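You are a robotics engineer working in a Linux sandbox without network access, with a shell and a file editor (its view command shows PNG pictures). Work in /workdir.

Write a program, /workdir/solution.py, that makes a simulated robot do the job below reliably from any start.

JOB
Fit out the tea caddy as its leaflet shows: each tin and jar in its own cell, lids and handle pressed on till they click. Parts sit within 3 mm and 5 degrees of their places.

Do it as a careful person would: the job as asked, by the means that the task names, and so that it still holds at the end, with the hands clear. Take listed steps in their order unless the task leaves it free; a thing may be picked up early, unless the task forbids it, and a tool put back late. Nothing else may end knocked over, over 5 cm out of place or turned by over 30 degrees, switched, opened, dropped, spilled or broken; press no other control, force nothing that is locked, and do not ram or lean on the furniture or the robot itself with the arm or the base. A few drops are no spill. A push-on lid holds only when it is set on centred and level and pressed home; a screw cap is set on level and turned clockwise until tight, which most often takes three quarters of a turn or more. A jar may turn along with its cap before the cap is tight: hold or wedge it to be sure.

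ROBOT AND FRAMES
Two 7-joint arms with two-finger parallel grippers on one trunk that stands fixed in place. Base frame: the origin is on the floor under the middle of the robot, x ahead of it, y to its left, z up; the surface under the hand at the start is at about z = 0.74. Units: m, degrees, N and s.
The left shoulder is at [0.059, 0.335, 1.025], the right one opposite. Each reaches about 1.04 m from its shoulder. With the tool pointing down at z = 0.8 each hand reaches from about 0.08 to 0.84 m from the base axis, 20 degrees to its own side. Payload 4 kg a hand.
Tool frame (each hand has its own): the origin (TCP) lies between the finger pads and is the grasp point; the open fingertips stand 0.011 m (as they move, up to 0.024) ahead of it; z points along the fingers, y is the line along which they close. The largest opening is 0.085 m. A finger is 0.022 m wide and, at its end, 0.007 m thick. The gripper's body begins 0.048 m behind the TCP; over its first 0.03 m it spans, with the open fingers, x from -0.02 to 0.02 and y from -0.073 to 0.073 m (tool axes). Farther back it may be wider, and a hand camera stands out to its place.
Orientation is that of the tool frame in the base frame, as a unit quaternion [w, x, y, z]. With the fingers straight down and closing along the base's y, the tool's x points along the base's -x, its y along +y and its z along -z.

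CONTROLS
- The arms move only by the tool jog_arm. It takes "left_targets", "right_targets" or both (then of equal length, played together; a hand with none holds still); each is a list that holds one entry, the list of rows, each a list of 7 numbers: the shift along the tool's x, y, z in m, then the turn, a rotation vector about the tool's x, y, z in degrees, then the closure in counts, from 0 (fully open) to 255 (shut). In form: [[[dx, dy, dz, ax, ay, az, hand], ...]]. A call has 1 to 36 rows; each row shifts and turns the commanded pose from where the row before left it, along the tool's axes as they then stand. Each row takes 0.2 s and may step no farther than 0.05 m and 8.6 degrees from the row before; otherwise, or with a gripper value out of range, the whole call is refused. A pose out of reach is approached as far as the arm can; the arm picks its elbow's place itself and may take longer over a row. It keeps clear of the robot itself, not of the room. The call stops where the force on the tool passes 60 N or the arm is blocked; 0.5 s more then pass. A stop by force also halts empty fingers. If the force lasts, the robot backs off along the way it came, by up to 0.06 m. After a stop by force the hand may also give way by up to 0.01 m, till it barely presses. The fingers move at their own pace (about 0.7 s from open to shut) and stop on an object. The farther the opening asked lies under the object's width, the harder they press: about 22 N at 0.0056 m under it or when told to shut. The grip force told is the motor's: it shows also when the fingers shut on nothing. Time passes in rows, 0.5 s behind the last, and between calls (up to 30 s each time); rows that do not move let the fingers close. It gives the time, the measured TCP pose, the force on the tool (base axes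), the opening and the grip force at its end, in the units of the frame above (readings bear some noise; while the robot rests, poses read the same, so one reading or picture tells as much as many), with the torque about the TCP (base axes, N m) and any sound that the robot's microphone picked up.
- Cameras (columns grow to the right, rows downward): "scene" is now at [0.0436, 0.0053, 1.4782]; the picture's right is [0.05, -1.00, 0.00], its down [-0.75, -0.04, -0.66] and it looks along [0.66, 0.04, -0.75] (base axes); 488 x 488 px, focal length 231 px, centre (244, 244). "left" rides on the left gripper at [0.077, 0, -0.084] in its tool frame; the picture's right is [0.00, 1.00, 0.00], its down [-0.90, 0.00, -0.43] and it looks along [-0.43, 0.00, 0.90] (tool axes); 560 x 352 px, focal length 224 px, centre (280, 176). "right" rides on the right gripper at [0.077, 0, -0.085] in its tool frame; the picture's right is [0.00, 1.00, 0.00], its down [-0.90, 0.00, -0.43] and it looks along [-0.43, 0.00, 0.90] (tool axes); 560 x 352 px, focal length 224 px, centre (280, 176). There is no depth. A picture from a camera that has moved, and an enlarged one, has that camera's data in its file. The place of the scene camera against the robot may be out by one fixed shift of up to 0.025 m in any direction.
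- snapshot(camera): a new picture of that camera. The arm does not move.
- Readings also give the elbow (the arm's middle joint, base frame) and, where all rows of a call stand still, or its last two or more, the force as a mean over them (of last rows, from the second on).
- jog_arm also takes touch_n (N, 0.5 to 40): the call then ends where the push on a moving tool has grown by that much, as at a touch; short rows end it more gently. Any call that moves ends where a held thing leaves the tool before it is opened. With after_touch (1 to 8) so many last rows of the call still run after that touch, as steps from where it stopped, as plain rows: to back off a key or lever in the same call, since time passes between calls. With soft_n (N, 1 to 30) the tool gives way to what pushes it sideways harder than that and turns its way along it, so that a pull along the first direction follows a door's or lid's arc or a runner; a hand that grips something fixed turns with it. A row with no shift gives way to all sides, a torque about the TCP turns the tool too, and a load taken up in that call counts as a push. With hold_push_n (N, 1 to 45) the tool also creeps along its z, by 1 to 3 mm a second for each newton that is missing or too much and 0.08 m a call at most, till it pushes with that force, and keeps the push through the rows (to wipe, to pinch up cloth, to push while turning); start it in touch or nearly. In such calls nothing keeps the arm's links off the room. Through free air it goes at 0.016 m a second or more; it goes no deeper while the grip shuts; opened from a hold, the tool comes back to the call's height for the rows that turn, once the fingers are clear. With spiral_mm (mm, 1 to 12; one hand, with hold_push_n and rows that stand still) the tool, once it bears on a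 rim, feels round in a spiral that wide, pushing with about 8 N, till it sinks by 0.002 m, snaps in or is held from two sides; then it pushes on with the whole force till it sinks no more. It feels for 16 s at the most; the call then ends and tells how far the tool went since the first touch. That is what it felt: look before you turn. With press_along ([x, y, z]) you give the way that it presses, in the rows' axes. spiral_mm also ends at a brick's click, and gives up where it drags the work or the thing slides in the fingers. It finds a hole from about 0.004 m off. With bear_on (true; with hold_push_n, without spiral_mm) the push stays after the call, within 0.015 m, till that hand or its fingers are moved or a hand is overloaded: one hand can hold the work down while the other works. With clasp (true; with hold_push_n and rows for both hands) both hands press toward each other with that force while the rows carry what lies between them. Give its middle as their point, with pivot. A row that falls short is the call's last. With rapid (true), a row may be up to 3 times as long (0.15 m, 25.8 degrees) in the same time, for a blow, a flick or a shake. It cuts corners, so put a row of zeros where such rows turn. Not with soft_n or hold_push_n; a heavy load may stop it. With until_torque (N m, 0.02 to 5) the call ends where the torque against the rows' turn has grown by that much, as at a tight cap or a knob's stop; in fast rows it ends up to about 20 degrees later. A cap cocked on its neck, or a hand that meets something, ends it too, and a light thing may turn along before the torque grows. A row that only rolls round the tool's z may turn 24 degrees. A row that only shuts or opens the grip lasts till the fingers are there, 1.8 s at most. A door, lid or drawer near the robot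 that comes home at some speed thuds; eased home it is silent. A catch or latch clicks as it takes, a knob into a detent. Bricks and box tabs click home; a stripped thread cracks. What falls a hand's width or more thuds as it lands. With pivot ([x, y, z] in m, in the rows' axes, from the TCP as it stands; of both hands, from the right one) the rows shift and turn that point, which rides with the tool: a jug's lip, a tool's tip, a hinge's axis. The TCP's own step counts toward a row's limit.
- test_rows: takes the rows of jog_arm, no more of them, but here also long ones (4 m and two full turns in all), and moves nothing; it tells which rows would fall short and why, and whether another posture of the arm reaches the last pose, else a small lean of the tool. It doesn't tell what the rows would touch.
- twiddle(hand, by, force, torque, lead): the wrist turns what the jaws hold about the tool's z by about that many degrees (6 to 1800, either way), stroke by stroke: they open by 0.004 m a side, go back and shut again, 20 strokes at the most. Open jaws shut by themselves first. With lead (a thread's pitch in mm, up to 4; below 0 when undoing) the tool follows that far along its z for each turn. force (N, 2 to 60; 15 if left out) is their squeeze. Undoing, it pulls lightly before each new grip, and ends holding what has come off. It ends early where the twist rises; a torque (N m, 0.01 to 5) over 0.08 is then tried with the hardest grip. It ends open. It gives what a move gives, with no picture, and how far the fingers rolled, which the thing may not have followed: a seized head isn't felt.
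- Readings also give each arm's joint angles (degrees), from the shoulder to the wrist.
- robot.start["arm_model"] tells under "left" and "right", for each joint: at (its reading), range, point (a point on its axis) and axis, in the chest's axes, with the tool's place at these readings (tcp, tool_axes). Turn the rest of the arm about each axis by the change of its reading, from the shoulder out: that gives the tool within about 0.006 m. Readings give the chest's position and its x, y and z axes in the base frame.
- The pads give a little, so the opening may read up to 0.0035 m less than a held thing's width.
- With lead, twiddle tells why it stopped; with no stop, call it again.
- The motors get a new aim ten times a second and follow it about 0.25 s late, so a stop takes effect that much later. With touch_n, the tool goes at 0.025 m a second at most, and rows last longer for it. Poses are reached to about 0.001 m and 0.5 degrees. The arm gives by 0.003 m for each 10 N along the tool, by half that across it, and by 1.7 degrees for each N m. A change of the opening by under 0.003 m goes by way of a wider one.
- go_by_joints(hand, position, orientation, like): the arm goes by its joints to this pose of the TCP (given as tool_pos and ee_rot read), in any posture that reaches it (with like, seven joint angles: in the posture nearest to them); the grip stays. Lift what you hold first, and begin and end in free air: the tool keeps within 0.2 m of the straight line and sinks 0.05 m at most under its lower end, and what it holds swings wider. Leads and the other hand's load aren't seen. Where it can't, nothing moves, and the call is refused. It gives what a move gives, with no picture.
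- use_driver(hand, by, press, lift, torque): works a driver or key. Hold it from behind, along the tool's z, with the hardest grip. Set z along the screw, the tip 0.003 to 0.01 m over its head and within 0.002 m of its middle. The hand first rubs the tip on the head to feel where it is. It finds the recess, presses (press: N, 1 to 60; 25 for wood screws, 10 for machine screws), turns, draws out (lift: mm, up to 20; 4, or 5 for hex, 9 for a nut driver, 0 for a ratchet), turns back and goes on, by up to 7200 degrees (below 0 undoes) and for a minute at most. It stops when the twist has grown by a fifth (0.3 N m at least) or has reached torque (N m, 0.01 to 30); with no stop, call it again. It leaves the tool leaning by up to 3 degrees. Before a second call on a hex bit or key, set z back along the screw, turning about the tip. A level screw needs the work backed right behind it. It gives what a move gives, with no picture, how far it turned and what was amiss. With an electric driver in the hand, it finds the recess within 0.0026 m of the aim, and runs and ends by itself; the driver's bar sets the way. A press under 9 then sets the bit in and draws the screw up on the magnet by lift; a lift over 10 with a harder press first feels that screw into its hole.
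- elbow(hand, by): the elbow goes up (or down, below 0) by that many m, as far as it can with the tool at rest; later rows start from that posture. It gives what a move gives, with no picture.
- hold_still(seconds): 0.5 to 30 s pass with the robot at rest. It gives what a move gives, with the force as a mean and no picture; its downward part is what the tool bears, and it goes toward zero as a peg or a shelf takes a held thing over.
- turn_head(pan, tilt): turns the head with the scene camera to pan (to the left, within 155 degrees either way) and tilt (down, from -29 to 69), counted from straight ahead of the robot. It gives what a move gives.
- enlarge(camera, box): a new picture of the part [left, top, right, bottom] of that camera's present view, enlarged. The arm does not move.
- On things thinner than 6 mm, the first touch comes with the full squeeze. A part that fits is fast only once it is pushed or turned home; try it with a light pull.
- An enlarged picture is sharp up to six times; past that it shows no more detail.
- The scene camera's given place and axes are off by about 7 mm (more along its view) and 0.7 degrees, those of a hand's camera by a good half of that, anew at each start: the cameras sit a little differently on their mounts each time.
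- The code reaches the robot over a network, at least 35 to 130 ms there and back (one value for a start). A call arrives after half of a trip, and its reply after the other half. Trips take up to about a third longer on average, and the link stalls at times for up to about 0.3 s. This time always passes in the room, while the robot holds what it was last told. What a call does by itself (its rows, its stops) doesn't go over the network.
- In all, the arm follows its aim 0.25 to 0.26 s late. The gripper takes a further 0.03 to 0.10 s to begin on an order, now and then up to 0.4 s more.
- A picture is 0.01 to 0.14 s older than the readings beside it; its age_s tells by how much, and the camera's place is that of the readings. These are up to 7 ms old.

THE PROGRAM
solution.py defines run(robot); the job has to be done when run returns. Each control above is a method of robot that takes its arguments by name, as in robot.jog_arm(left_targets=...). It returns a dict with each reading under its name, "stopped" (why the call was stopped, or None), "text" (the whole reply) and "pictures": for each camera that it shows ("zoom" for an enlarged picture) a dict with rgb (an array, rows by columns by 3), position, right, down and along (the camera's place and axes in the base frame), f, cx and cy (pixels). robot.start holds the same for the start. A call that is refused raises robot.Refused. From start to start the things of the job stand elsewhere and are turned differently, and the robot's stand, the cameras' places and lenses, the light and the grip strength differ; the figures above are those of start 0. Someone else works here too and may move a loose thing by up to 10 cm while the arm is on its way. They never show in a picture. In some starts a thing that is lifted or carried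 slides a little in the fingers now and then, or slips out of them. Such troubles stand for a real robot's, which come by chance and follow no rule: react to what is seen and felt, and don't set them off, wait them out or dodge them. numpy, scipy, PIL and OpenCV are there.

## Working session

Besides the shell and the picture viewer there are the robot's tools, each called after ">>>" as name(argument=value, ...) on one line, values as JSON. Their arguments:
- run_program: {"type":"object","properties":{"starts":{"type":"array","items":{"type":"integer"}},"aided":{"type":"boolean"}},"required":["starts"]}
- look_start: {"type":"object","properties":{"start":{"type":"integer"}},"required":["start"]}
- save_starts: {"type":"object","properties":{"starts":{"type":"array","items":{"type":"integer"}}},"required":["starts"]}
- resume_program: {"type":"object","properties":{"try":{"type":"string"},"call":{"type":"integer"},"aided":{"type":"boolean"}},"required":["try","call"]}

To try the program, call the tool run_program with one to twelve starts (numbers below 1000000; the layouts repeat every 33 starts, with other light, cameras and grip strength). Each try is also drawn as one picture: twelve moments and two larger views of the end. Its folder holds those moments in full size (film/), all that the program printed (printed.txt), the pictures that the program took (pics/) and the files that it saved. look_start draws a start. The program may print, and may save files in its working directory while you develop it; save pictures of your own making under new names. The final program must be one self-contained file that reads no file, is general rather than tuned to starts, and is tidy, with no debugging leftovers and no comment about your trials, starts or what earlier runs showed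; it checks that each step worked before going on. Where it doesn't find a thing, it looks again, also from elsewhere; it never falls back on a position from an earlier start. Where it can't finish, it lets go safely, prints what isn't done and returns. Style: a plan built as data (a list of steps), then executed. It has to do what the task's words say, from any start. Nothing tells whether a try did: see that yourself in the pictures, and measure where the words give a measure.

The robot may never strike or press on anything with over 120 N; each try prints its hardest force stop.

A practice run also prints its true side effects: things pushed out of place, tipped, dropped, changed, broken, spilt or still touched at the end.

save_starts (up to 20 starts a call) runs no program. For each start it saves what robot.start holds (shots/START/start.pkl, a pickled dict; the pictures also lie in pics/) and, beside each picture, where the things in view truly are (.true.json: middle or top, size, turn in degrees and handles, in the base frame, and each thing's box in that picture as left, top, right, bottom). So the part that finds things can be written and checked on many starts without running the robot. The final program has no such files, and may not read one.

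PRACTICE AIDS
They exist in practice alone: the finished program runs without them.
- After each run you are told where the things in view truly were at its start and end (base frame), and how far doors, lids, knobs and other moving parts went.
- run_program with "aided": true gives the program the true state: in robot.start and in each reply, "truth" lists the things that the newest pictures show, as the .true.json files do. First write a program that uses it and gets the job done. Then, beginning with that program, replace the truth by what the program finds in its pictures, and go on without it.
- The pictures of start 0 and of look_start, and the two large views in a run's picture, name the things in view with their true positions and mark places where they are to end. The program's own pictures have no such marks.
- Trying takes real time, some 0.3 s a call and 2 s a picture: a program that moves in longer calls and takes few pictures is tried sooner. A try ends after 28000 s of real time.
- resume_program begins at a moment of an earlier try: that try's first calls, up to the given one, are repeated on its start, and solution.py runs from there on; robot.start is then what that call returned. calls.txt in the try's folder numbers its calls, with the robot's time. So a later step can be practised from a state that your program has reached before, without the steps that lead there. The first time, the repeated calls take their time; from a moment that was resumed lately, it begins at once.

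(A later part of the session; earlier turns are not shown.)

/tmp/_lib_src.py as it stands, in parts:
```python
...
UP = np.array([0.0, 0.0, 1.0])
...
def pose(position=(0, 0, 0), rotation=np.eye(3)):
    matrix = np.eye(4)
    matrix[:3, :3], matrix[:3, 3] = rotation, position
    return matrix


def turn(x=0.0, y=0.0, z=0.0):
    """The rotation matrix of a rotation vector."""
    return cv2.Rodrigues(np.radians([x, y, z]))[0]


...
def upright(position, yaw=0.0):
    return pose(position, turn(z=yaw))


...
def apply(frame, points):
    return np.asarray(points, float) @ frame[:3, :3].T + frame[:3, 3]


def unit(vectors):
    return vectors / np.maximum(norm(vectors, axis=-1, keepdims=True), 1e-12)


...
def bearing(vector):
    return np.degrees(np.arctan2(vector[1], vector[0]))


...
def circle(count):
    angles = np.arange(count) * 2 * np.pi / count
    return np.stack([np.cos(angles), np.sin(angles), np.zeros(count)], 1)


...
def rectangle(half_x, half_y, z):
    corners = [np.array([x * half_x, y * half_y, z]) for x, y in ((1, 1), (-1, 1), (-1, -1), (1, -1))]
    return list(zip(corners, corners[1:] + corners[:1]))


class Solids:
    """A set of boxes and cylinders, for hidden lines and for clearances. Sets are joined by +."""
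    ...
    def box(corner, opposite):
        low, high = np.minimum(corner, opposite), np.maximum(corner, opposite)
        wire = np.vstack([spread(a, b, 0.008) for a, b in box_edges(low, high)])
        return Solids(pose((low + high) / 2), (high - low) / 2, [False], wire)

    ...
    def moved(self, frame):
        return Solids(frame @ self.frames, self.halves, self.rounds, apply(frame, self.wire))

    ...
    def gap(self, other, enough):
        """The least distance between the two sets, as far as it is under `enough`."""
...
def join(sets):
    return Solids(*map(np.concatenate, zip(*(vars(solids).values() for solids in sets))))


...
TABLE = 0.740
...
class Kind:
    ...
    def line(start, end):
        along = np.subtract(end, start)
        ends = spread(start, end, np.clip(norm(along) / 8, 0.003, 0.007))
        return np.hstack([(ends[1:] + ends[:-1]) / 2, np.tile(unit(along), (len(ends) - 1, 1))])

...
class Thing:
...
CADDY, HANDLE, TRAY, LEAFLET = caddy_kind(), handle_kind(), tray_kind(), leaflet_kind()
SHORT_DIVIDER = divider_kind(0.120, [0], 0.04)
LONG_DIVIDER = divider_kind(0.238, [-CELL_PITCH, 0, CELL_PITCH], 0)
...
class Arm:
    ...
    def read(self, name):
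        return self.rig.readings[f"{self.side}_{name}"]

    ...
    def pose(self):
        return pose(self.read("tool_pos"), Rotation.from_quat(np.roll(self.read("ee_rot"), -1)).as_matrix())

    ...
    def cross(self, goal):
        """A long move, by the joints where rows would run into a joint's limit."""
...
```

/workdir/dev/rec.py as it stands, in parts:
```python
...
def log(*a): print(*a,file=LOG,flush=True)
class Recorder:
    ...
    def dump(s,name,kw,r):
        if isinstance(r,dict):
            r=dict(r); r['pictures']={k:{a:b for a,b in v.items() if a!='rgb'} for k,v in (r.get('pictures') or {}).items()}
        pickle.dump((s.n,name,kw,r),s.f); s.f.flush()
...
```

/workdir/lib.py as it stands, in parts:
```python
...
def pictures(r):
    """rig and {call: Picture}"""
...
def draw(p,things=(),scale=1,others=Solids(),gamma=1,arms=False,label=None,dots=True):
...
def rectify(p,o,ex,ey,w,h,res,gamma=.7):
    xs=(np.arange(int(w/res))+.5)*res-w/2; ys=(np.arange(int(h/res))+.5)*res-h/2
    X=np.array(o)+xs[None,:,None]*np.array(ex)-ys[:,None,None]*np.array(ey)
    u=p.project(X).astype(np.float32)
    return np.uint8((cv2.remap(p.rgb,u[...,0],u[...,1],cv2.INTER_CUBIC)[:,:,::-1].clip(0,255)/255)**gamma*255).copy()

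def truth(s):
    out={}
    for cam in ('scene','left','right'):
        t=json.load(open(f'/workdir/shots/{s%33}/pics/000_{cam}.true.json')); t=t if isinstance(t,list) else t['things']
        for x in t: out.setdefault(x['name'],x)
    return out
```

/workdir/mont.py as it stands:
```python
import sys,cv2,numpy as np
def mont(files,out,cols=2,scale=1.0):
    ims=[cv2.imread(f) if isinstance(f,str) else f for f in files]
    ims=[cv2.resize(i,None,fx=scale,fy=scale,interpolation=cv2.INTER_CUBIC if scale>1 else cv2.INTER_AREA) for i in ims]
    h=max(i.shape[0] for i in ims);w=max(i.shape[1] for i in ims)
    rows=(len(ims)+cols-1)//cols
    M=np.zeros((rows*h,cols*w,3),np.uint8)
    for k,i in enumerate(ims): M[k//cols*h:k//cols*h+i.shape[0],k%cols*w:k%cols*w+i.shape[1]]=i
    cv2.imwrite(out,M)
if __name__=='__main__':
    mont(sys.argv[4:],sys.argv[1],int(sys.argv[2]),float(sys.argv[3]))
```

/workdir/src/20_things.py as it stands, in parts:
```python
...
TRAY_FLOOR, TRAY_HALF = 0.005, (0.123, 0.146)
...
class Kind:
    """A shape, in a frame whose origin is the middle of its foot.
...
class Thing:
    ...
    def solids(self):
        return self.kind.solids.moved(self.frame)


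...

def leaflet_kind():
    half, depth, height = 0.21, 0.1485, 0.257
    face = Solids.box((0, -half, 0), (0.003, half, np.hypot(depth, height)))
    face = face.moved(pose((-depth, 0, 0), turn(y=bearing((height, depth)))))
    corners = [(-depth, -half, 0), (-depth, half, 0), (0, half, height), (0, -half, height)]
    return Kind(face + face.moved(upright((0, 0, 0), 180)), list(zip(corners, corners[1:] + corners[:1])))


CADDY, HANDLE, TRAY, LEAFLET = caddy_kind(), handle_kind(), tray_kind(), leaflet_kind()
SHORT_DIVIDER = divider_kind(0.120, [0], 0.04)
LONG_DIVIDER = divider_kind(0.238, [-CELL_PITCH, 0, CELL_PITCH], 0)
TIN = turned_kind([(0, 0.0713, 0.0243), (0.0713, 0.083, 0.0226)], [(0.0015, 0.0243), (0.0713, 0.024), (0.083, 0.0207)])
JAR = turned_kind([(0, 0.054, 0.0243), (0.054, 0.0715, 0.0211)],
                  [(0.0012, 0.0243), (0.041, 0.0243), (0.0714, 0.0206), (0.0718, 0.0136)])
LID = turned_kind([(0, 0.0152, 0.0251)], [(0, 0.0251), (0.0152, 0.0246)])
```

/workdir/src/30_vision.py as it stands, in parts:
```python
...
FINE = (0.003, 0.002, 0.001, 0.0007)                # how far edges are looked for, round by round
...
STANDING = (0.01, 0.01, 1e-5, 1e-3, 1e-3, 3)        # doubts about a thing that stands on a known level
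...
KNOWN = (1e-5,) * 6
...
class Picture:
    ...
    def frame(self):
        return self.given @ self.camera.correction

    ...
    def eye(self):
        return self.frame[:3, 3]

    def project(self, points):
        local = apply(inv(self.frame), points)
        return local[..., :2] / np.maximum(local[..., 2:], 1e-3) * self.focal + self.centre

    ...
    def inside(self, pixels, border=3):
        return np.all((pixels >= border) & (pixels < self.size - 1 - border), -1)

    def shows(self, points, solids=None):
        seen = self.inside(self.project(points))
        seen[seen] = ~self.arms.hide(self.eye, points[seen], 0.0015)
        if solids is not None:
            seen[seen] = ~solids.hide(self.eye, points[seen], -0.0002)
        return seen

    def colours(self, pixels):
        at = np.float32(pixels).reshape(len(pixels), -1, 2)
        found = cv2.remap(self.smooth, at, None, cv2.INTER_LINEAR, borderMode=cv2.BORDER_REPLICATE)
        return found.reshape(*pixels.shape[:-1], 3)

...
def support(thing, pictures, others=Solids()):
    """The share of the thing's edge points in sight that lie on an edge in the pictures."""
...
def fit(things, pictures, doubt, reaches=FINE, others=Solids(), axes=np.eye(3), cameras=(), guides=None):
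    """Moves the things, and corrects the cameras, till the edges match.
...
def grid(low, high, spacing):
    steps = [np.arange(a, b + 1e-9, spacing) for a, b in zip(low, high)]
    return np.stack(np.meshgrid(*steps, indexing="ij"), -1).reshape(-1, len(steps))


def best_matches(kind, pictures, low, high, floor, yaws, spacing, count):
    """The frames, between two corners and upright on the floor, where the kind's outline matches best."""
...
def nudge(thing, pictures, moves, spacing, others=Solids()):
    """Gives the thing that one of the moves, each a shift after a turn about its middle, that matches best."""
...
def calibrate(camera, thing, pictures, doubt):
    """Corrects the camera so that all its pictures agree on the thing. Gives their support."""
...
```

```bash
cd /workdir && cat > t4.py <<'E'
from lib import *
import time
def candidates(kind,pictures,low,high,floor,yaws,spacing,count,others=Solids()):
    out=[]
    for f in best_matches(kind,pictures,low,high,floor,yaws,spacing,count):
        t=Thing('t',kind,f); fit([t],pictures,STANDING,(2*spacing,spacing,.002,.001),others); out.append((support(t,pictures,others),t))
    return sorted(out,key=lambda x:-x[0])
D={}
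for s in map(int,sys.argv[1:]):
    rig,P=pictures(f'runs/013_start{s}'); T=truth(s)
    S=[P[n] for n in range(5,11)]; Lp=[P[n] for n in (13,16,19,22)]
    c=Thing('c',CADDY,best_matches(CADDY,S,[.3,-.3],[.8,.5],TABLE,np.arange(0,180,4),.008,1)[0])
    a=calibrate(rig.left.camera,c,Lp,STANDING); b=calibrate(rig.head,c,S,KNOWN)
    D[s]=(c.frame,rig.left.camera.correction,rig.head.correction)
    t0=time.time()
    print(s,'long',T['long divider']['centre'])
    def show(n,l,k): print('  ',n,' | '.join(f'{q:.2f} {t.frame[0,3]:.3f},{t.frame[1,3]:.3f},{bearing(t.frame[:,0]):.0f}' for q,t in l[:k]))
    show('leaf',candidates(LEAFLET,S,[.75,-.3],[1.1,.5],TABLE,[-3,0,3],.008,12),3)
    show('hand',candidates(HANDLE,S,[.45,.2],[.85,.65],TABLE+.005,[87,90,93],.004,6),3)
    show('long',candidates(LONG_DIVIDER,S,[.45,.2],[.85,.65],TABLE+.006,[87,90,93],.003,10),4)
    show('shrt',candidates(SHORT_DIVIDER,S,[.45,.2],[.85,.65],TABLE+.006,[-3,0,3],.003,16),6)
pickle.dump(D,open('/tmp/cal13.pkl','wb'))
E
python t4.py 1 3 4 7 9 13 16 20 22 26 29 30
```

```text
1 long [0.699, 0.36, 0.766]
   leaf 0.51 0.920,0.045,-0 | 0.43 0.931,0.117,1 | 0.39 0.869,0.025,0
   hand 0.76 0.742,0.358,90 | 0.35 0.621,0.302,93 | 0.34 0.740,0.344,88
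   long 0.65 0.728,0.348,90 | 0.60 0.700,0.357,90 | 0.58 0.728,0.333,90 | 0.58 0.728,0.366,90
   shrt 0.70 0.605,0.359,-0 | 0.70 0.605,0.299,-0 | 0.64 0.600,0.205,-0 | 0.62 0.587,0.205,-0 | 0.61 0.666,0.205,-0 | 0.59 0.567,0.205,-0
3 long [0.699, 0.41, 0.766]
   leaf 0.78 0.931,0.092,-0 | 0.57 0.932,0.134,-0 | 0.56 0.932,0.148,-0
   hand 0.80 0.741,0.408,90 | 0.44 0.741,0.396,87 | 0.34 0.809,0.443,92
   long 0.60 0.700,0.409,90 | 0.54 0.722,0.398,90 | 0.48 0.722,0.383,90 | 0.46 0.671,0.397,90
   shrt 0.73 0.605,0.409,-0 | 0.70 0.605,0.349,-0 | 0.56 0.591,0.252,-0 | 0.55 0.554,0.252,-0 | 0.49 0.612,0.251,-0 | 0.47 0.569,0.251,1
4 long [0.699, 0.41, 0.766]
   leaf 0.84 0.932,0.092,-0 | 0.67 0.932,0.137,-0 | 0.59 0.932,0.113,-0
   hand 0.81 0.741,0.409,90 | 0.34 0.618,0.338,92 | 0.33 0.740,0.397,87
   long 0.57 0.699,0.409,90 | 0.54 0.722,0.382,90 | 0.52 0.722,0.398,90 | 0.44 0.722,0.281,90
   shrt 0.71 0.605,0.410,-0 | 0.65 0.605,0.350,-0 | 0.56 0.570,0.252,0 | 0.55 0.588,0.252,0 | 0.53 0.555,0.253,-0 | 0.45 0.665,0.252,-0
7 long [0.699, 0.41, 0.766]
   leaf 0.78 0.931,0.092,-0 | 0.63 0.931,0.113,-0 | 0.46 0.928,-0.014,-2
   hand 0.78 0.741,0.408,90 | 0.41 0.739,0.397,88 | 0.38 0.623,0.338,93
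   long 0.60 0.700,0.409,90 | 0.59 0.728,0.397,90 | 0.57 0.728,0.381,90 | 0.53 0.729,0.416,90
   shrt 0.69 0.605,0.349,-0 | 0.54 0.593,0.251,-0 | 0.52 0.577,0.252,-0 | 0.51 0.621,0.251,-0 | 0.50 0.634,0.251,-0 | 0.50 0.560,0.252,-0
9 long [0.749, 0.41, 0.766]
   leaf 0.72 0.981,0.091,-0 | 0.56 0.981,-0.012,-0 | 0.45 0.981,0.112,-0
   hand 0.82 0.792,0.408,90 | 0.39 0.788,0.396,87 | 0.31 0.845,0.444,91
   long 0.67 0.771,0.383,90 | 0.60 0.771,0.369,90 | 0.60 0.750,0.409,90 | 0.48 0.775,0.398,90
   shrt 0.67 0.655,0.409,-0 | 0.65 0.655,0.349,0 | 0.56 0.621,0.252,-0 | 0.54 0.602,0.252,0 | 0.44 0.679,0.247,0 | 0.40 0.659,0.246,-0
13 long [0.699, 0.41, 0.766]
   leaf 0.75 0.932,0.102,0 | 0.75 0.932,0.095,0 | 0.63 0.931,0.205,0
   hand 0.74 0.741,0.410,90 | 0.35 0.618,0.340,93 | 0.31 0.629,0.202,90
   long 0.55 0.698,0.409,90 | 0.52 0.723,0.382,89 | 0.49 0.724,0.398,89 | 0.44 0.721,0.412,90
   shrt 0.72 0.604,0.410,0 | 0.70 0.604,0.351,0 | 0.56 0.583,0.253,0 | 0.56 0.602,0.253,-0 | 0.53 0.629,0.253,-0 | 0.53 0.571,0.253,0
16 long [0.699, 0.41, 0.766]
   leaf 0.85 0.932,0.092,-1 | 0.84 0.932,0.100,-1 | 0.61 0.933,0.202,-1
   hand 0.80 0.743,0.409,90 | 0.44 0.741,0.397,88 | 0.40 0.808,0.434,89
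   long 0.63 0.702,0.409,89 | 0.63 0.723,0.380,90 | 0.54 0.727,0.396,89 | 0.44 0.727,0.412,89
   shrt 0.72 0.607,0.410,-0 | 0.68 0.607,0.350,-0 | 0.54 0.571,0.252,-0 | 0.52 0.551,0.252,-0 | 0.42 0.642,0.250,0 | 0.38 0.584,0.337,-0
20 long [0.699, 0.41, 0.766]
   leaf 0.89 0.931,0.101,-0 | 0.85 0.931,0.094,-0 | 0.66 0.931,0.083,-0
   hand 0.78 0.741,0.410,90 | 0.39 0.737,0.398,87 | 0.30 0.620,0.341,92
   long 0.66 0.699,0.410,90 | 0.57 0.727,0.399,90 | 0.53 0.727,0.415,90 | 0.53 0.723,0.382,90
   shrt 0.70 0.604,0.410,0 | 0.70 0.604,0.350,0 | 0.47 0.592,0.252,-0 | 0.45 0.554,0.252,0 | 0.44 0.571,0.252,-0 | 0.44 0.636,0.251,-0
22 long [0.699, 0.36, 0.766]
   leaf 0.79 0.931,0.042,-0 | 0.58 0.931,0.087,-0 | 0.55 0.931,0.120,1
   hand 0.85 0.741,0.359,90 | 0.40 0.619,0.224,93 | 0.38 0.619,0.300,93
   long 0.65 0.699,0.359,90 | 0.55 0.727,0.367,90 | 0.54 0.723,0.238,90 | 0.53 0.723,0.348,90
   shrt 0.70 0.604,0.359,-0 | 0.68 0.605,0.299,0 | 0.58 0.579,0.204,-0 | 0.58 0.615,0.204,-0 | 0.58 0.594,0.204,-0 | 0.56 0.641,0.204,-0
26 long [0.699, 0.51, 0.766]
   leaf 0.63 0.931,0.216,-0 | 0.62 0.931,0.240,-0 | 0.61 0.931,0.307,-0
   hand 0.82 0.741,0.509,90 | 0.40 0.740,0.496,87 | 0.40 0.634,0.218,90
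   long 0.66 0.699,0.509,90 | 0.59 0.727,0.498,90 | 0.56 0.727,0.482,90 | 0.47 0.723,0.513,90
   shrt 0.89 0.605,0.450,0 | 0.67 0.605,0.510,0 | 0.44 0.584,0.434,-0 | 0.44 0.637,0.623,0 | 0.44 0.574,0.343,-0 | 0.43 0.592,0.343,-0
29 long [0.699, 0.41, 0.766]
   leaf 0.71 0.931,0.093,0 | 0.62 0.931,0.138,-0 | 0.57 0.931,0.110,-0
   hand 0.78 0.741,0.409,90 | 0.42 0.620,0.347,93 | 0.35 0.740,0.397,87
   long 0.62 0.699,0.409,90 | 0.59 0.728,0.398,90 | 0.53 0.723,0.382,90 | 0.50 0.728,0.416,90
   shrt 0.74 0.605,0.410,-0 | 0.71 0.605,0.350,-0 | 0.59 0.578,0.253,-0 | 0.53 0.622,0.253,-0 | 0.52 0.643,0.253,-0 | 0.51 0.555,0.253,-0
30 long [0.699, 0.46, 0.766]
   leaf 0.68 0.931,0.188,-0 | 0.68 0.930,0.170,-0 | 0.65 0.931,0.202,-0
   hand 0.82 0.740,0.459,90 | 0.49 0.740,0.449,90 | 0.31 0.620,0.380,93
   long 0.62 0.727,0.446,90 | 0.59 0.699,0.457,90 | 0.55 0.723,0.253,90 | 0.54 0.727,0.466,90
   shrt 0.72 0.604,0.399,0 | 0.50 0.606,0.294,-0 | 0.49 0.552,0.294,-0 | 0.47 0.570,0.294,-0 | 0.47 0.590,0.294,-0 | 0.43 0.630,0.294,-0
```

```bash
cd /workdir && cat >> lib.py <<'E'
def survey13(s):
    rig,P=pictures(f'runs/013_start{s}'); f,a,b=pickle.load(open('/tmp/cal13.pkl','rb'))[s]
    rig.left.camera.correction=a; rig.head.correction=b
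    return rig,P,Thing('caddy',CADDY,f),[P[n] for n in range(5,11)]
E
cat > t4.py <<'E'
from lib import *
rig,P=pictures(12); C=pickle.load(open('/tmp/corr12.pkl','rb')); print(type(C), C.keys() if isinstance(C,dict) else len(C))
print([(n,p.camera.name) for n,p in P.items()])
rig,P,c,S=survey13(7)
t=Thing('l',LEAFLET,upright([.931,.09,.74]))
rig.right.camera.correction=pose()
mont([draw(P[9],[t],1.2),draw(P[33],[t],1.3),draw(P[22],[t],1.3),draw(P[30],[t],1.3)],'v/a.png',2,1)
E
python t4.py
```

```text
<class 'tuple'> 3
[(5, 'scene'), (6, 'scene'), (7, 'scene'), (10, 'left'), (13, 'left'), (16, 'left'), (19, 'left'), (22, 'left'), (25, 'left'), (28, 'left'), (31, 'left'), (34, 'left'), (39, 'right'), (42, 'right'), (45, 'right'), (48, 'right'), (51, 'right'), (54, 'right'), (57, 'right'), (60, 'right'), (63, 'right'), (66, 'right'), (69, 'right'), (72, 'right'), (75, 'right'), (78, 'right'), (81, 'right'), (88, 'left'), (92, 'left'), (96, 'left'), (97, 'scene'), (100, 'right'), (101, 'right')]
```

View /workdir/v/a.png

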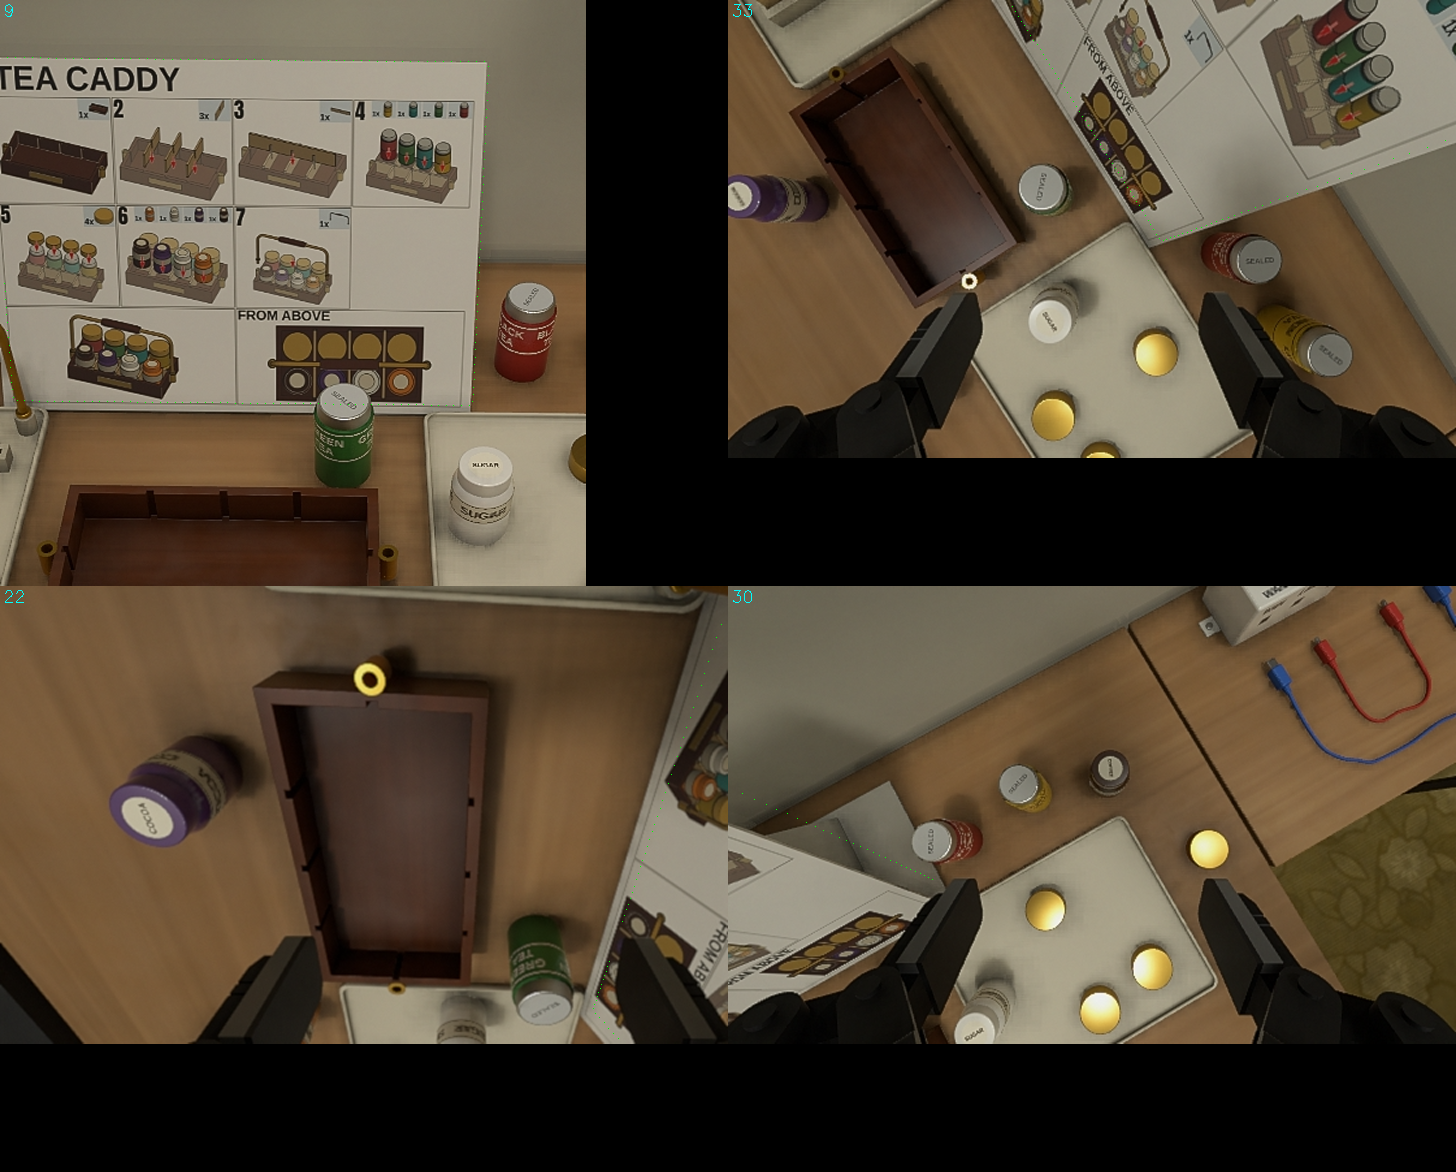

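```bash
cd /workdir && cat > t4.py <<'E'
from lib import *
from scipy.optimize import least_squares
rig,P,c,S=survey13(7)
# right camera calibration from its views of the caddy and tray
print(calibrate(rig.right.camera,replace(c),[P[33],P[36],P[27]],(.002,.002,1e-5,1e-3,1e-3,.3)))
obs={9:{'TR':(486/1.2,62/1.2),'BR':(474/1.2,410/1.2)},30:{'BR':((947-728)/1.3,(900-586)/1.3)},33:{'BR':((1151-728)/1.3,247/1.3)}}
def ray(p,u): return p.frame[:3,:3]@unit(np.array([*((np.array(u)-p.centre)/p.focal),1]))
for n,o in obs.items():
    r=ray(P[n],o['BR']); print(n,P[n].eye+r*(.743-P[n].eye[2])/r[2])
r=ray(P[9],obs[9]['TR']); X=P[9].eye+r*(-.12-P[9].eye[1])/r[1]; print('TR by y',X)
# side edge plane from pic 30 and 33
for n,a,b in ((30,((947-728)/1.3,(900-586)/1.3),(0,(826-586)/1.3)),(33,((1151-728)/1.3,247/1.3),(560,134/1.3))):
    N=np.cross(ray(P[n],a),ray(P[n],b)); k=-(P[9].eye-P[n].eye)@N/(r@N); print(n,'TR',P[9].eye+k*r)
    q=ray(P[n],b); print('  edge pt at y=-.12',P[n].eye+q*(-.12-P[n].eye[1])/q[1])
E
python t4.py
```

```text
0.9023383768913342
9 [ 0.7729 -0.1206  0.743 ]
30 [ 0.7765 -0.11    0.743 ]
33 [ 0.7682 -0.1169  0.743 ]
TR by y [ 0.9451 -0.12    0.9889]
30 TR [ 0.9108 -0.1152  1.0074]
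  edge pt at y=-.12 [ 0.8746 -0.12    0.9488]
33 TR [ 0.9562 -0.1215  0.9828]
  edge pt at y=-.12 [ 0.9156 -0.12    0.9346]
```

```bash
cd /workdir && python - <<'E'
s=open('src/20_things.py').read()
a=s.index('def leaflet_kind'); b=s.index('CADDY, HANDLE, TRAY')
s=s[:a]+'''def leaflet_kind():
    """A board that leans back on its stand; the origin lies under its upper edge."""
    half, depth, height = 0.209, 0.143, 0.266
    face = Solids.box((0, -half, 0), (0.004, half, np.hypot(depth, height)))
    corners = [(-depth, -half, 0.003), (-depth, half, 0.003), (0, half, height), (0, -half, height)]
    return Kind(face.moved(pose((0.002 - depth, 0, 0), turn(y=bearing((height, depth)))))
                + Solids.box((0.002 - depth, -half, 0), (0.07, half, 0.003)), list(zip(corners, corners[1:] + corners[:1])))


'''+s[b:]
open('src/20_things.py','w').write(s)
E
cat > t4.py <<'E'
from lib import *
for s in (1,3,4,7,9,13,16,20,22,26,29,30):
    rig,P,c,S=survey13(s); T=truth(s); out=[]
    for f in best_matches(LEAFLET,S,[.75,-.3],[1.1,.5],TABLE,[0],.008,4):
        t=Thing('l',LEAFLET,f); nudge(t,S,(grid((-.02,-.15,0),(.02,.15,0),.004),[turn()]),.004); fit([t],S,STANDING[:5]+(.5,),FINE); out.append((support(t,S),*(t.frame[:2,3]-T['long divider']['centre'][:2])))
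    print(s,np.array(sorted(out)[::-1]).round(3).tolist())
E
python t4.py
```

```text
1 [[0.622, 0.214, -0.316], [0.622, 0.214, -0.316], [0.465, 0.149, -0.338], [0.45, 0.15, -0.338]]
3 [[0.669, 0.213, -0.316], [0.669, 0.213, -0.316], [0.421, 0.152, -0.309], [0.29, 0.148, -0.361]]
4 [[0.589, 0.212, -0.316], [0.476, 0.216, -0.425], [0.432, 0.215, -0.316], [0.347, 0.149, -0.341]]
7 [[0.633, 0.212, -0.317], [0.461, 0.215, -0.423], [0.371, 0.155, -0.34], [0.31, 0.155, -0.436]]
9 [[0.694, 0.212, -0.317], [0.694, 0.212, -0.317], [0.694, 0.212, -0.317], [0.268, 0.152, -0.311]]
13 [[0.654, 0.213, -0.314], [0.654, 0.213, -0.314], [0.563, 0.213, -0.423], [0.452, 0.153, -0.308]]
16 [[0.738, 0.213, -0.317], [0.546, 0.214, -0.423], [0.456, 0.15, -0.311], [0.408, 0.147, -0.31]]
20 [[0.481, 0.215, -0.424], [0.405, 0.215, -0.313], [0.391, 0.154, -0.435], [0.389, 0.154, -0.338]]
22 [[0.652, 0.212, -0.316], [0.652, 0.212, -0.316], [0.466, 0.153, -0.328], [0.466, 0.153, -0.328]]
26 [[0.8, 0.212, -0.315], [0.8, 0.212, -0.315], [0.395, 0.153, -0.208], [0.319, 0.149, -0.344]]
29 [[0.671, 0.214, -0.315], [0.482, 0.213, -0.397], [0.377, 0.151, -0.338], [0.258, 0.155, -0.436]]
30 [[0.647, 0.212, -0.316], [0.647, 0.212, -0.316], [0.355, 0.15, -0.334], [0.349, 0.15, -0.342]]
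```

```bash
cd /workdir && cat > t4.py <<'E'
from lib import *
rig,P,c,S=survey13(26); T=truth(26)
o=np.array([.699+.212,.51-.316,.74]); ey=unit(np.array([.143,0,.266])); mid=o+np.array([-.143/2,0,.133])
im=np.maximum(rectify(P[39],mid,[0,-1,0],ey,.5,.36,.0005,1),0*rectify(P[10],mid,[0,-1,0],ey,.5,.36,.0005,1))
for k in range(-2,3): cv2.line(im,(500+200*k,0),(500+200*k,20),(0,0,255))
for k in range(-3,4): cv2.line(im,(0,360+100*k),(20,360+100*k),(0,0,255))
cv2.imwrite('v/a.png',im)
E
python t4.py
```

```text
(no output)
```

View /workdir/v/a.png

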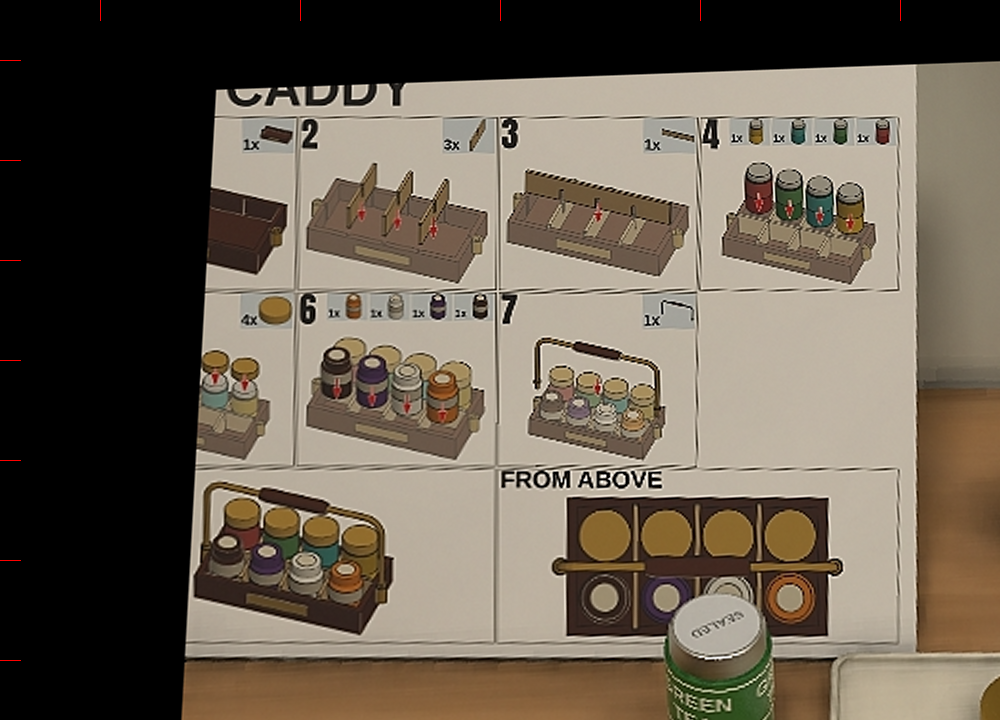

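```bash
cd /workdir && python - <<'E'
s=open('src/20_things.py').read()
a=s.index('def leaflet_kind'); b=s.index('CADDY, HANDLE, TRAY')
s=s[:a]+'''def leaflet_kind():
    """A board that leans back on its stand, with its printed plan; the origin lies under its upper edge."""
    face = pose((-0.0715, 0, 0.133), turn(y=-61.7))
    lines = rectangle(0.15, 0.209, 0) + [np.add(side, (-0.103, -0.099, 0)) for side in rectangle(0.034, 0.065, 0)]
    board = Solids.box((-0.15, -0.209, 0), (0.15, 0.209, -0.004)).moved(face)
    return Kind(board + Solids.box((-0.14, -0.209, 0), (0.07, 0.209, 0.002)), [apply(face, line) for line in lines])


'''+s[b:]
open('src/20_things.py','w').write(s)
E
cat > t4.py <<'E'
from lib import *
import time
def colour_at(points,pictures,solids):
    found=[p.colours(p.project(points[seen])) for p in pictures if (seen:=p.shows(points,solids)).any()]
    return np.median(np.vstack(found),0) if found else None
R={}
for s in (1,3,4,7,9,13,16,20,22,26,29,30):
    rig,P,c,S=survey13(s); T=truth(s); out=[]
    for f in best_matches(LEAFLET,S,[.75,-.3],[1.1,.5],TABLE,[0],.008,4):
        t=Thing('l',LEAFLET,f); nudge(t,S,(grid((-.02,-.15,0),(.02,.15,0),.004),[turn()]),.004); fit([t],S,STANDING[:5]+(.5,),FINE); out.append((support(t,S),t))
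    q,leaf=max(out,key=lambda x:x[0]); print(s,'leaf',round(q,2),(leaf.frame[:2,3]-T['long divider']['centre'][:2]).round(3))
    tray=Thing('t',TRAY,best_matches(TRAY,S,[.45,-.4],[.8,0],TABLE,[-3,0,3],.008,1)[0]); fit([tray],S,STANDING,(.008,.005,.003))
    floor=lambda p: TABLE+TRAY_FLOOR*np.all(abs(apply(inv(tray.frame),p)[:2])<TRAY_HALF)
    white=colour_at(apply(tray.frame,grid((-.1,-.12,.005),(.1,.12,.005),.02)),S,Solids())
    others=c.solids+leaf.solids; found=[]; t0=time.time()
    for kinds in ((TIN,JAR),(LID,)):
        cand=[]
        for k in kinds:
            for f in best_matches(k,S,[.25,-.6],[1.0,.4],TABLE+.002,[0],.004,25):
                f[2,3]=floor(f[:3,3]); t=Thing('t',k,f); fit([t],S,STANDING,(.005,.003,.002,.001),others); cand.append((support(t,S,others),t))
        rej=0
        for q,t in sorted(cand,key=lambda x:-x[0]):
            if t.solids.gap(others,.001)<-.004: continue
            q=support(t,S,others)
            near=min(((norm(np.array(v['centre'])-t.middle),k) for k,v in T.items()))
            ok=near[0]<.013 and {TIN:'tin',JAR:'jar',LID:'lid'}[t.kind] in near[1]
            if q>.45:
                found.append(f"{ {TIN:'T',JAR:'J',LID:'L'}[t.kind]}{q:.2f}"+(f"/{near[0]*1000:.0f}" if ok else f"?({t.frame[0,3]:.2f},{t.frame[1,3]:.2f})"))
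                if ok: R.setdefault(near[1],[]).append(colour_at(apply(t.frame,np.vstack([circle(24)*.0245+UP*z for z in ((.046,.05,.054,.058,.062) if t.kind is TIN else (.046,.05,.004,.008) if t.kind is JAR else (.004,.008,.012))])*(1.03,1.03,1) ),S,others+t.solids)/white)
                if q>.55: others=others+t.solids
    print('    ',' '.join(found),round(time.time()-t0,1))
for k,v in R.items(): v=np.log(v); print(k,len(v),np.exp(v.mean(0)).round(2),'sd chroma',(v-v.mean(1,keepdims=True)).std(0).round(2),'sd level',v.mean(1).std().round(2))
E
python t4.py
```

```text
1 leaf 0.58 [ 0.214 -0.315]
     J0.91/1 J0.85/1 T0.74/2 J0.73/1 T0.73/1 T0.71/3 T0.66/3 T0.55?(0.43,-0.18) J0.55?(0.79,0.16) J0.53?(0.79,0.14) T0.53?(0.78,-0.22) L0.98/1 L0.95?(0.68,-0.47) L0.94?(0.71,-0.37) L0.92?(0.57,-0.16) L0.80?(0.79,-0.18) 4.4
3 leaf 0.54 [ 0.214 -0.317]
     J0.86/2 J0.83/2 T0.74/1 T0.73/2 J0.66/2 T0.65/2 T0.69/2 J0.55/6 J0.52?(0.79,0.19) J0.51?(0.68,-0.31) T0.47?(0.78,0.21) T0.46?(0.37,-0.08) L1.00/1 L0.99?(0.41,-0.09) L0.97?(0.66,-0.44) L0.95?(0.46,-0.43) L0.60?(0.78,-0.20) L0.56?(0.78,-0.36) L0.56?(0.75,0.08) L0.52?(0.80,0.02) L0.52?(0.80,-0.04) 4.5
4 leaf 0.54 [ 0.214 -0.316]
     J0.86/0 T0.84/1 J0.83/1 T0.71/1 T0.68/1 J0.64/1 J0.97?(0.72,-0.11) J0.52?(0.72,-0.44) T0.51/7 J0.50?(0.79,-0.21) J0.49?(0.68,-0.42) T0.48?(0.63,-0.44) J0.47?(0.73,-0.45) L0.98/1 L0.97?(0.42,-0.30) L0.92?(0.56,-0.12) L0.73?(0.79,0.02) L0.65?(0.78,-0.48) L0.63?(0.69,-0.19) L0.61?(0.74,-0.46) L0.51?(0.80,-0.49) L0.49?(0.69,-0.49) 4.9
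7 leaf 0.55 [ 0.214 -0.317]
     J0.93/1 J0.91/1 J0.87/1 T0.76/1 T0.75/2 T0.74/2 T0.72/2 J0.51?(0.79,0.19) L0.98?(0.67,-0.44) L0.97?(0.58,-0.30) L0.96?(0.91,-0.18) L0.95/1 L0.94?(0.56,-0.22) L0.81?(0.77,-0.00) L0.73?(0.80,-0.04) 3.9
9 leaf 0.52 [ 0.214 -0.318]
     J0.88/1 J0.88/2 J0.75/2 T0.74/2 T0.71/1 T0.66/1 J0.63?(0.86,-0.29) J0.53?(0.84,0.19) T0.52/11 J0.46?(0.83,0.17) J0.46?(0.84,0.21) L0.99?(0.87,-0.18) L0.96/1 L0.93?(0.59,-0.30) L0.92?(0.72,-0.10) L0.72?(0.94,-0.32) L0.70?(0.76,-0.18) L0.68?(0.68,-0.12) L0.53?(0.79,-0.19) L0.58?(0.96,-0.32) L0.60?(0.84,0.03) L0.60?(0.84,-0.04) L0.52?(0.80,0.12) 4.5
13 leaf 0.49 [ 0.214 -0.312]
     J0.90/2 J0.87/2 J0.84/2 T0.77/4 T0.76/2 T0.73/2 T0.73/1 J0.97?(0.72,-0.11) T0.64?(0.44,-0.26) J0.53?(0.78,0.17) T0.49?(0.51,-0.10) J0.47?(0.79,0.21) J0.47?(0.79,0.20) L1.00?(0.61,-0.47) L1.00?(0.70,-0.23) L0.98?(0.43,-0.15) L0.98/1 L0.97?(0.56,-0.25) L0.95?(0.56,-0.12) L0.60?(0.71,-0.23) 4.5
16 leaf 0.62 [ 0.215 -0.317]
     J0.88/2 J0.84/4 T0.82/3 J0.79/4 T0.72/6 T0.72/4 J0.60/1 J0.49?(0.75,-0.41) T0.47?(0.53,0.01) J0.47?(0.79,0.20) T0.46?(0.76,0.16) T0.46?(0.74,0.16) L0.98?(0.58,0.01) L0.98/3 L0.97?(0.45,-0.02) L0.95?(0.67,-0.25) L0.64?(0.76,-0.42) L0.52?(0.97,-0.31) L0.52?(0.79,-0.04) L0.50?(0.69,-0.13) L0.48?(0.42,-0.39) L0.48?(0.95,-0.30) L0.48?(0.80,0.03) 4.5
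20 leaf 0.49 [ 0.213 -0.313]
     J0.87/1 T0.84/1 J0.84/1 J0.81/1 T0.76/1 J0.74?(0.80,-0.25) T0.60/1 T0.65/2 J0.57?(0.72,-0.13) T0.49?(0.51,-0.11) L0.97?(0.68,-0.44) L0.97?(0.56,-0.25) L0.95?(0.44,-0.36) L0.93/1 L0.72?(0.74,-0.04) 4.4
22 leaf 0.5 [ 0.214 -0.314]
     J0.92/0 J0.84/0 T0.81/3 T0.77/2 T0.74/1 T0.72/3 J0.61?(0.79,0.14) J0.54/6 J0.52?(0.79,-0.37) J0.51?(0.80,-0.29) T0.46?(0.33,-0.05) T0.46?(0.74,0.12) T0.45?(0.69,-0.19) T0.45?(0.52,-0.15) L0.99?(0.49,-0.02) L0.98?(0.45,-0.31) L0.95?(0.36,-0.06) L0.95/0 L0.64?(0.65,-0.50) L0.63?(0.79,-0.09) L0.54?(0.79,-0.03) L0.49?(0.77,-0.21) 3.8
26 leaf 0.59 [ 0.214 -0.315]
     J0.89/2 J0.86/1 T0.84/2 J0.82/1 T0.79/1 T0.76/3 T0.75/2 T0.60?(0.44,0.07) J0.55?(0.79,0.29) J0.52?(0.78,0.28) T0.53?(0.51,0.08) T0.47?(0.79,-0.19) J0.47?(0.95,-0.60) J0.46?(0.79,-0.19) L0.97?(0.56,0.09) L0.95?(0.68,-0.33) L0.94?(0.72,-0.07) L0.94/2 L0.88?(0.57,-0.37) 4.4
29 leaf 0.54 [ 0.214 -0.316]
     J0.93/2 J0.88/1 T0.75/3 T0.74/1 T0.70/3 J0.65/1 T0.74/3 J0.58?(0.79,0.22) J0.55/6 J0.49?(0.78,-0.28) L0.98/1 L0.98?(0.72,-0.01) L0.97?(0.44,-0.16) L0.95?(0.56,-0.10) L0.48?(0.90,-0.32) 4.5
30 leaf 0.6 [ 0.213 -0.316]
     J0.90/2 J0.87/1 T0.83/2 T0.82/1 J0.78/1 T0.76/2 T0.71/3 J0.61?(0.79,0.25) T0.54?(0.76,0.22) T0.46?(0.36,-0.21) L1.00?(0.43,-0.00) L0.99/1 L0.97?(0.73,-0.37) L0.97?(0.40,-0.23) L0.68?(0.79,0.01) L0.68?(0.68,-0.43) L0.60?(0.87,-0.30) L0.57?(0.73,-0.10) 5.5
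honey jar 12 [0.73 0.59 0.43] sd chroma [0.13 0.03 0.16] sd level 0.23
cocoa jar 11 [0.58 0.48 0.44] sd chroma [0.05 0.01 0.05] sd level 0.12
green tea tin 11 [0.55 0.58 0.43] sd chroma [0.07 0.02 0.07] sd level 0.13
coffee jar 12 [0.56 0.47 0.39] sd chroma [0.07 0.02 0.09] sd level 0.19
mint tea tin 12 [0.47 0.59 0.56] sd chroma [0.08 0.01 0.07] sd level 0.12
black tea tin 12 [0.7  0.47 0.4 ] sd chroma [0.06 0.03 0.06] sd level 0.11
lemon tea tin 12 [0.74 0.6  0.23] sd chroma [0.1  0.08 0.18] sd level 0.16
tin lid 12 [0.52 0.36 0.13] sd chroma [0.15 0.07 0.21] sd level 0.28
sugar jar 4 [0.7  0.64 0.6 ] sd chroma [0.05 0.01 0.04] sd level 0.18
```

```bash
cd /workdir && python - <<'E'
s=open('lib.py').read()
a=s.index('def truth'); b=s.index('def survey13')
s=s[:a]+'''def truth(s):
    out={}
    for cam in ('scene','left','right'):
        t=json.load(open(f'/workdir/shots/{s%33}/pics/000_{cam}.true.json')); t=t if isinstance(t,list) else t['things']
        for x in t:
            if not any(v['centre']==x['centre'] for v in out.values()): out[x['name']+'+'*sum(k.startswith(x['name']) for k in out)]=x
    return out
'''+s[b:]
open('lib.py','w').write(s)
E
cat > t5.py <<'E'
from lib import *
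rig,P,c,S=survey13(7); T=truth(7); ims=[]
for k,v in T.items():
    if 'jar' in k or 'tea tin' in k:
        t=Thing(k,JAR if 'jar' in k else TIN,upright([*v['centre'][:2],v['foot_top_z'][0]]))
        p=max(S,key=lambda p:p.inside(p.project(t.middle),40)); fit([t],[p],STANDING)
        im=draw(p,[t],3); pts=apply(t.frame,np.vstack([circle(24)*.0252+UP*z for z in (.046,.06)]))
        for u in p.project(pts[p.shows(pts,t.solids)]): cv2.circle(im,tuple(np.int32(u*3+1)),2,(255,0,0),-1)
        x,y=np.int32(p.project(t.middle)*3); im=cv2.copyMakeBorder(im,160,160,160,160,0); ims.append(im[y:y+320,x+40:x+280])
mont(ims,'v/a.png',4,1)
E
python t5.py
```

```text
(no output)
```

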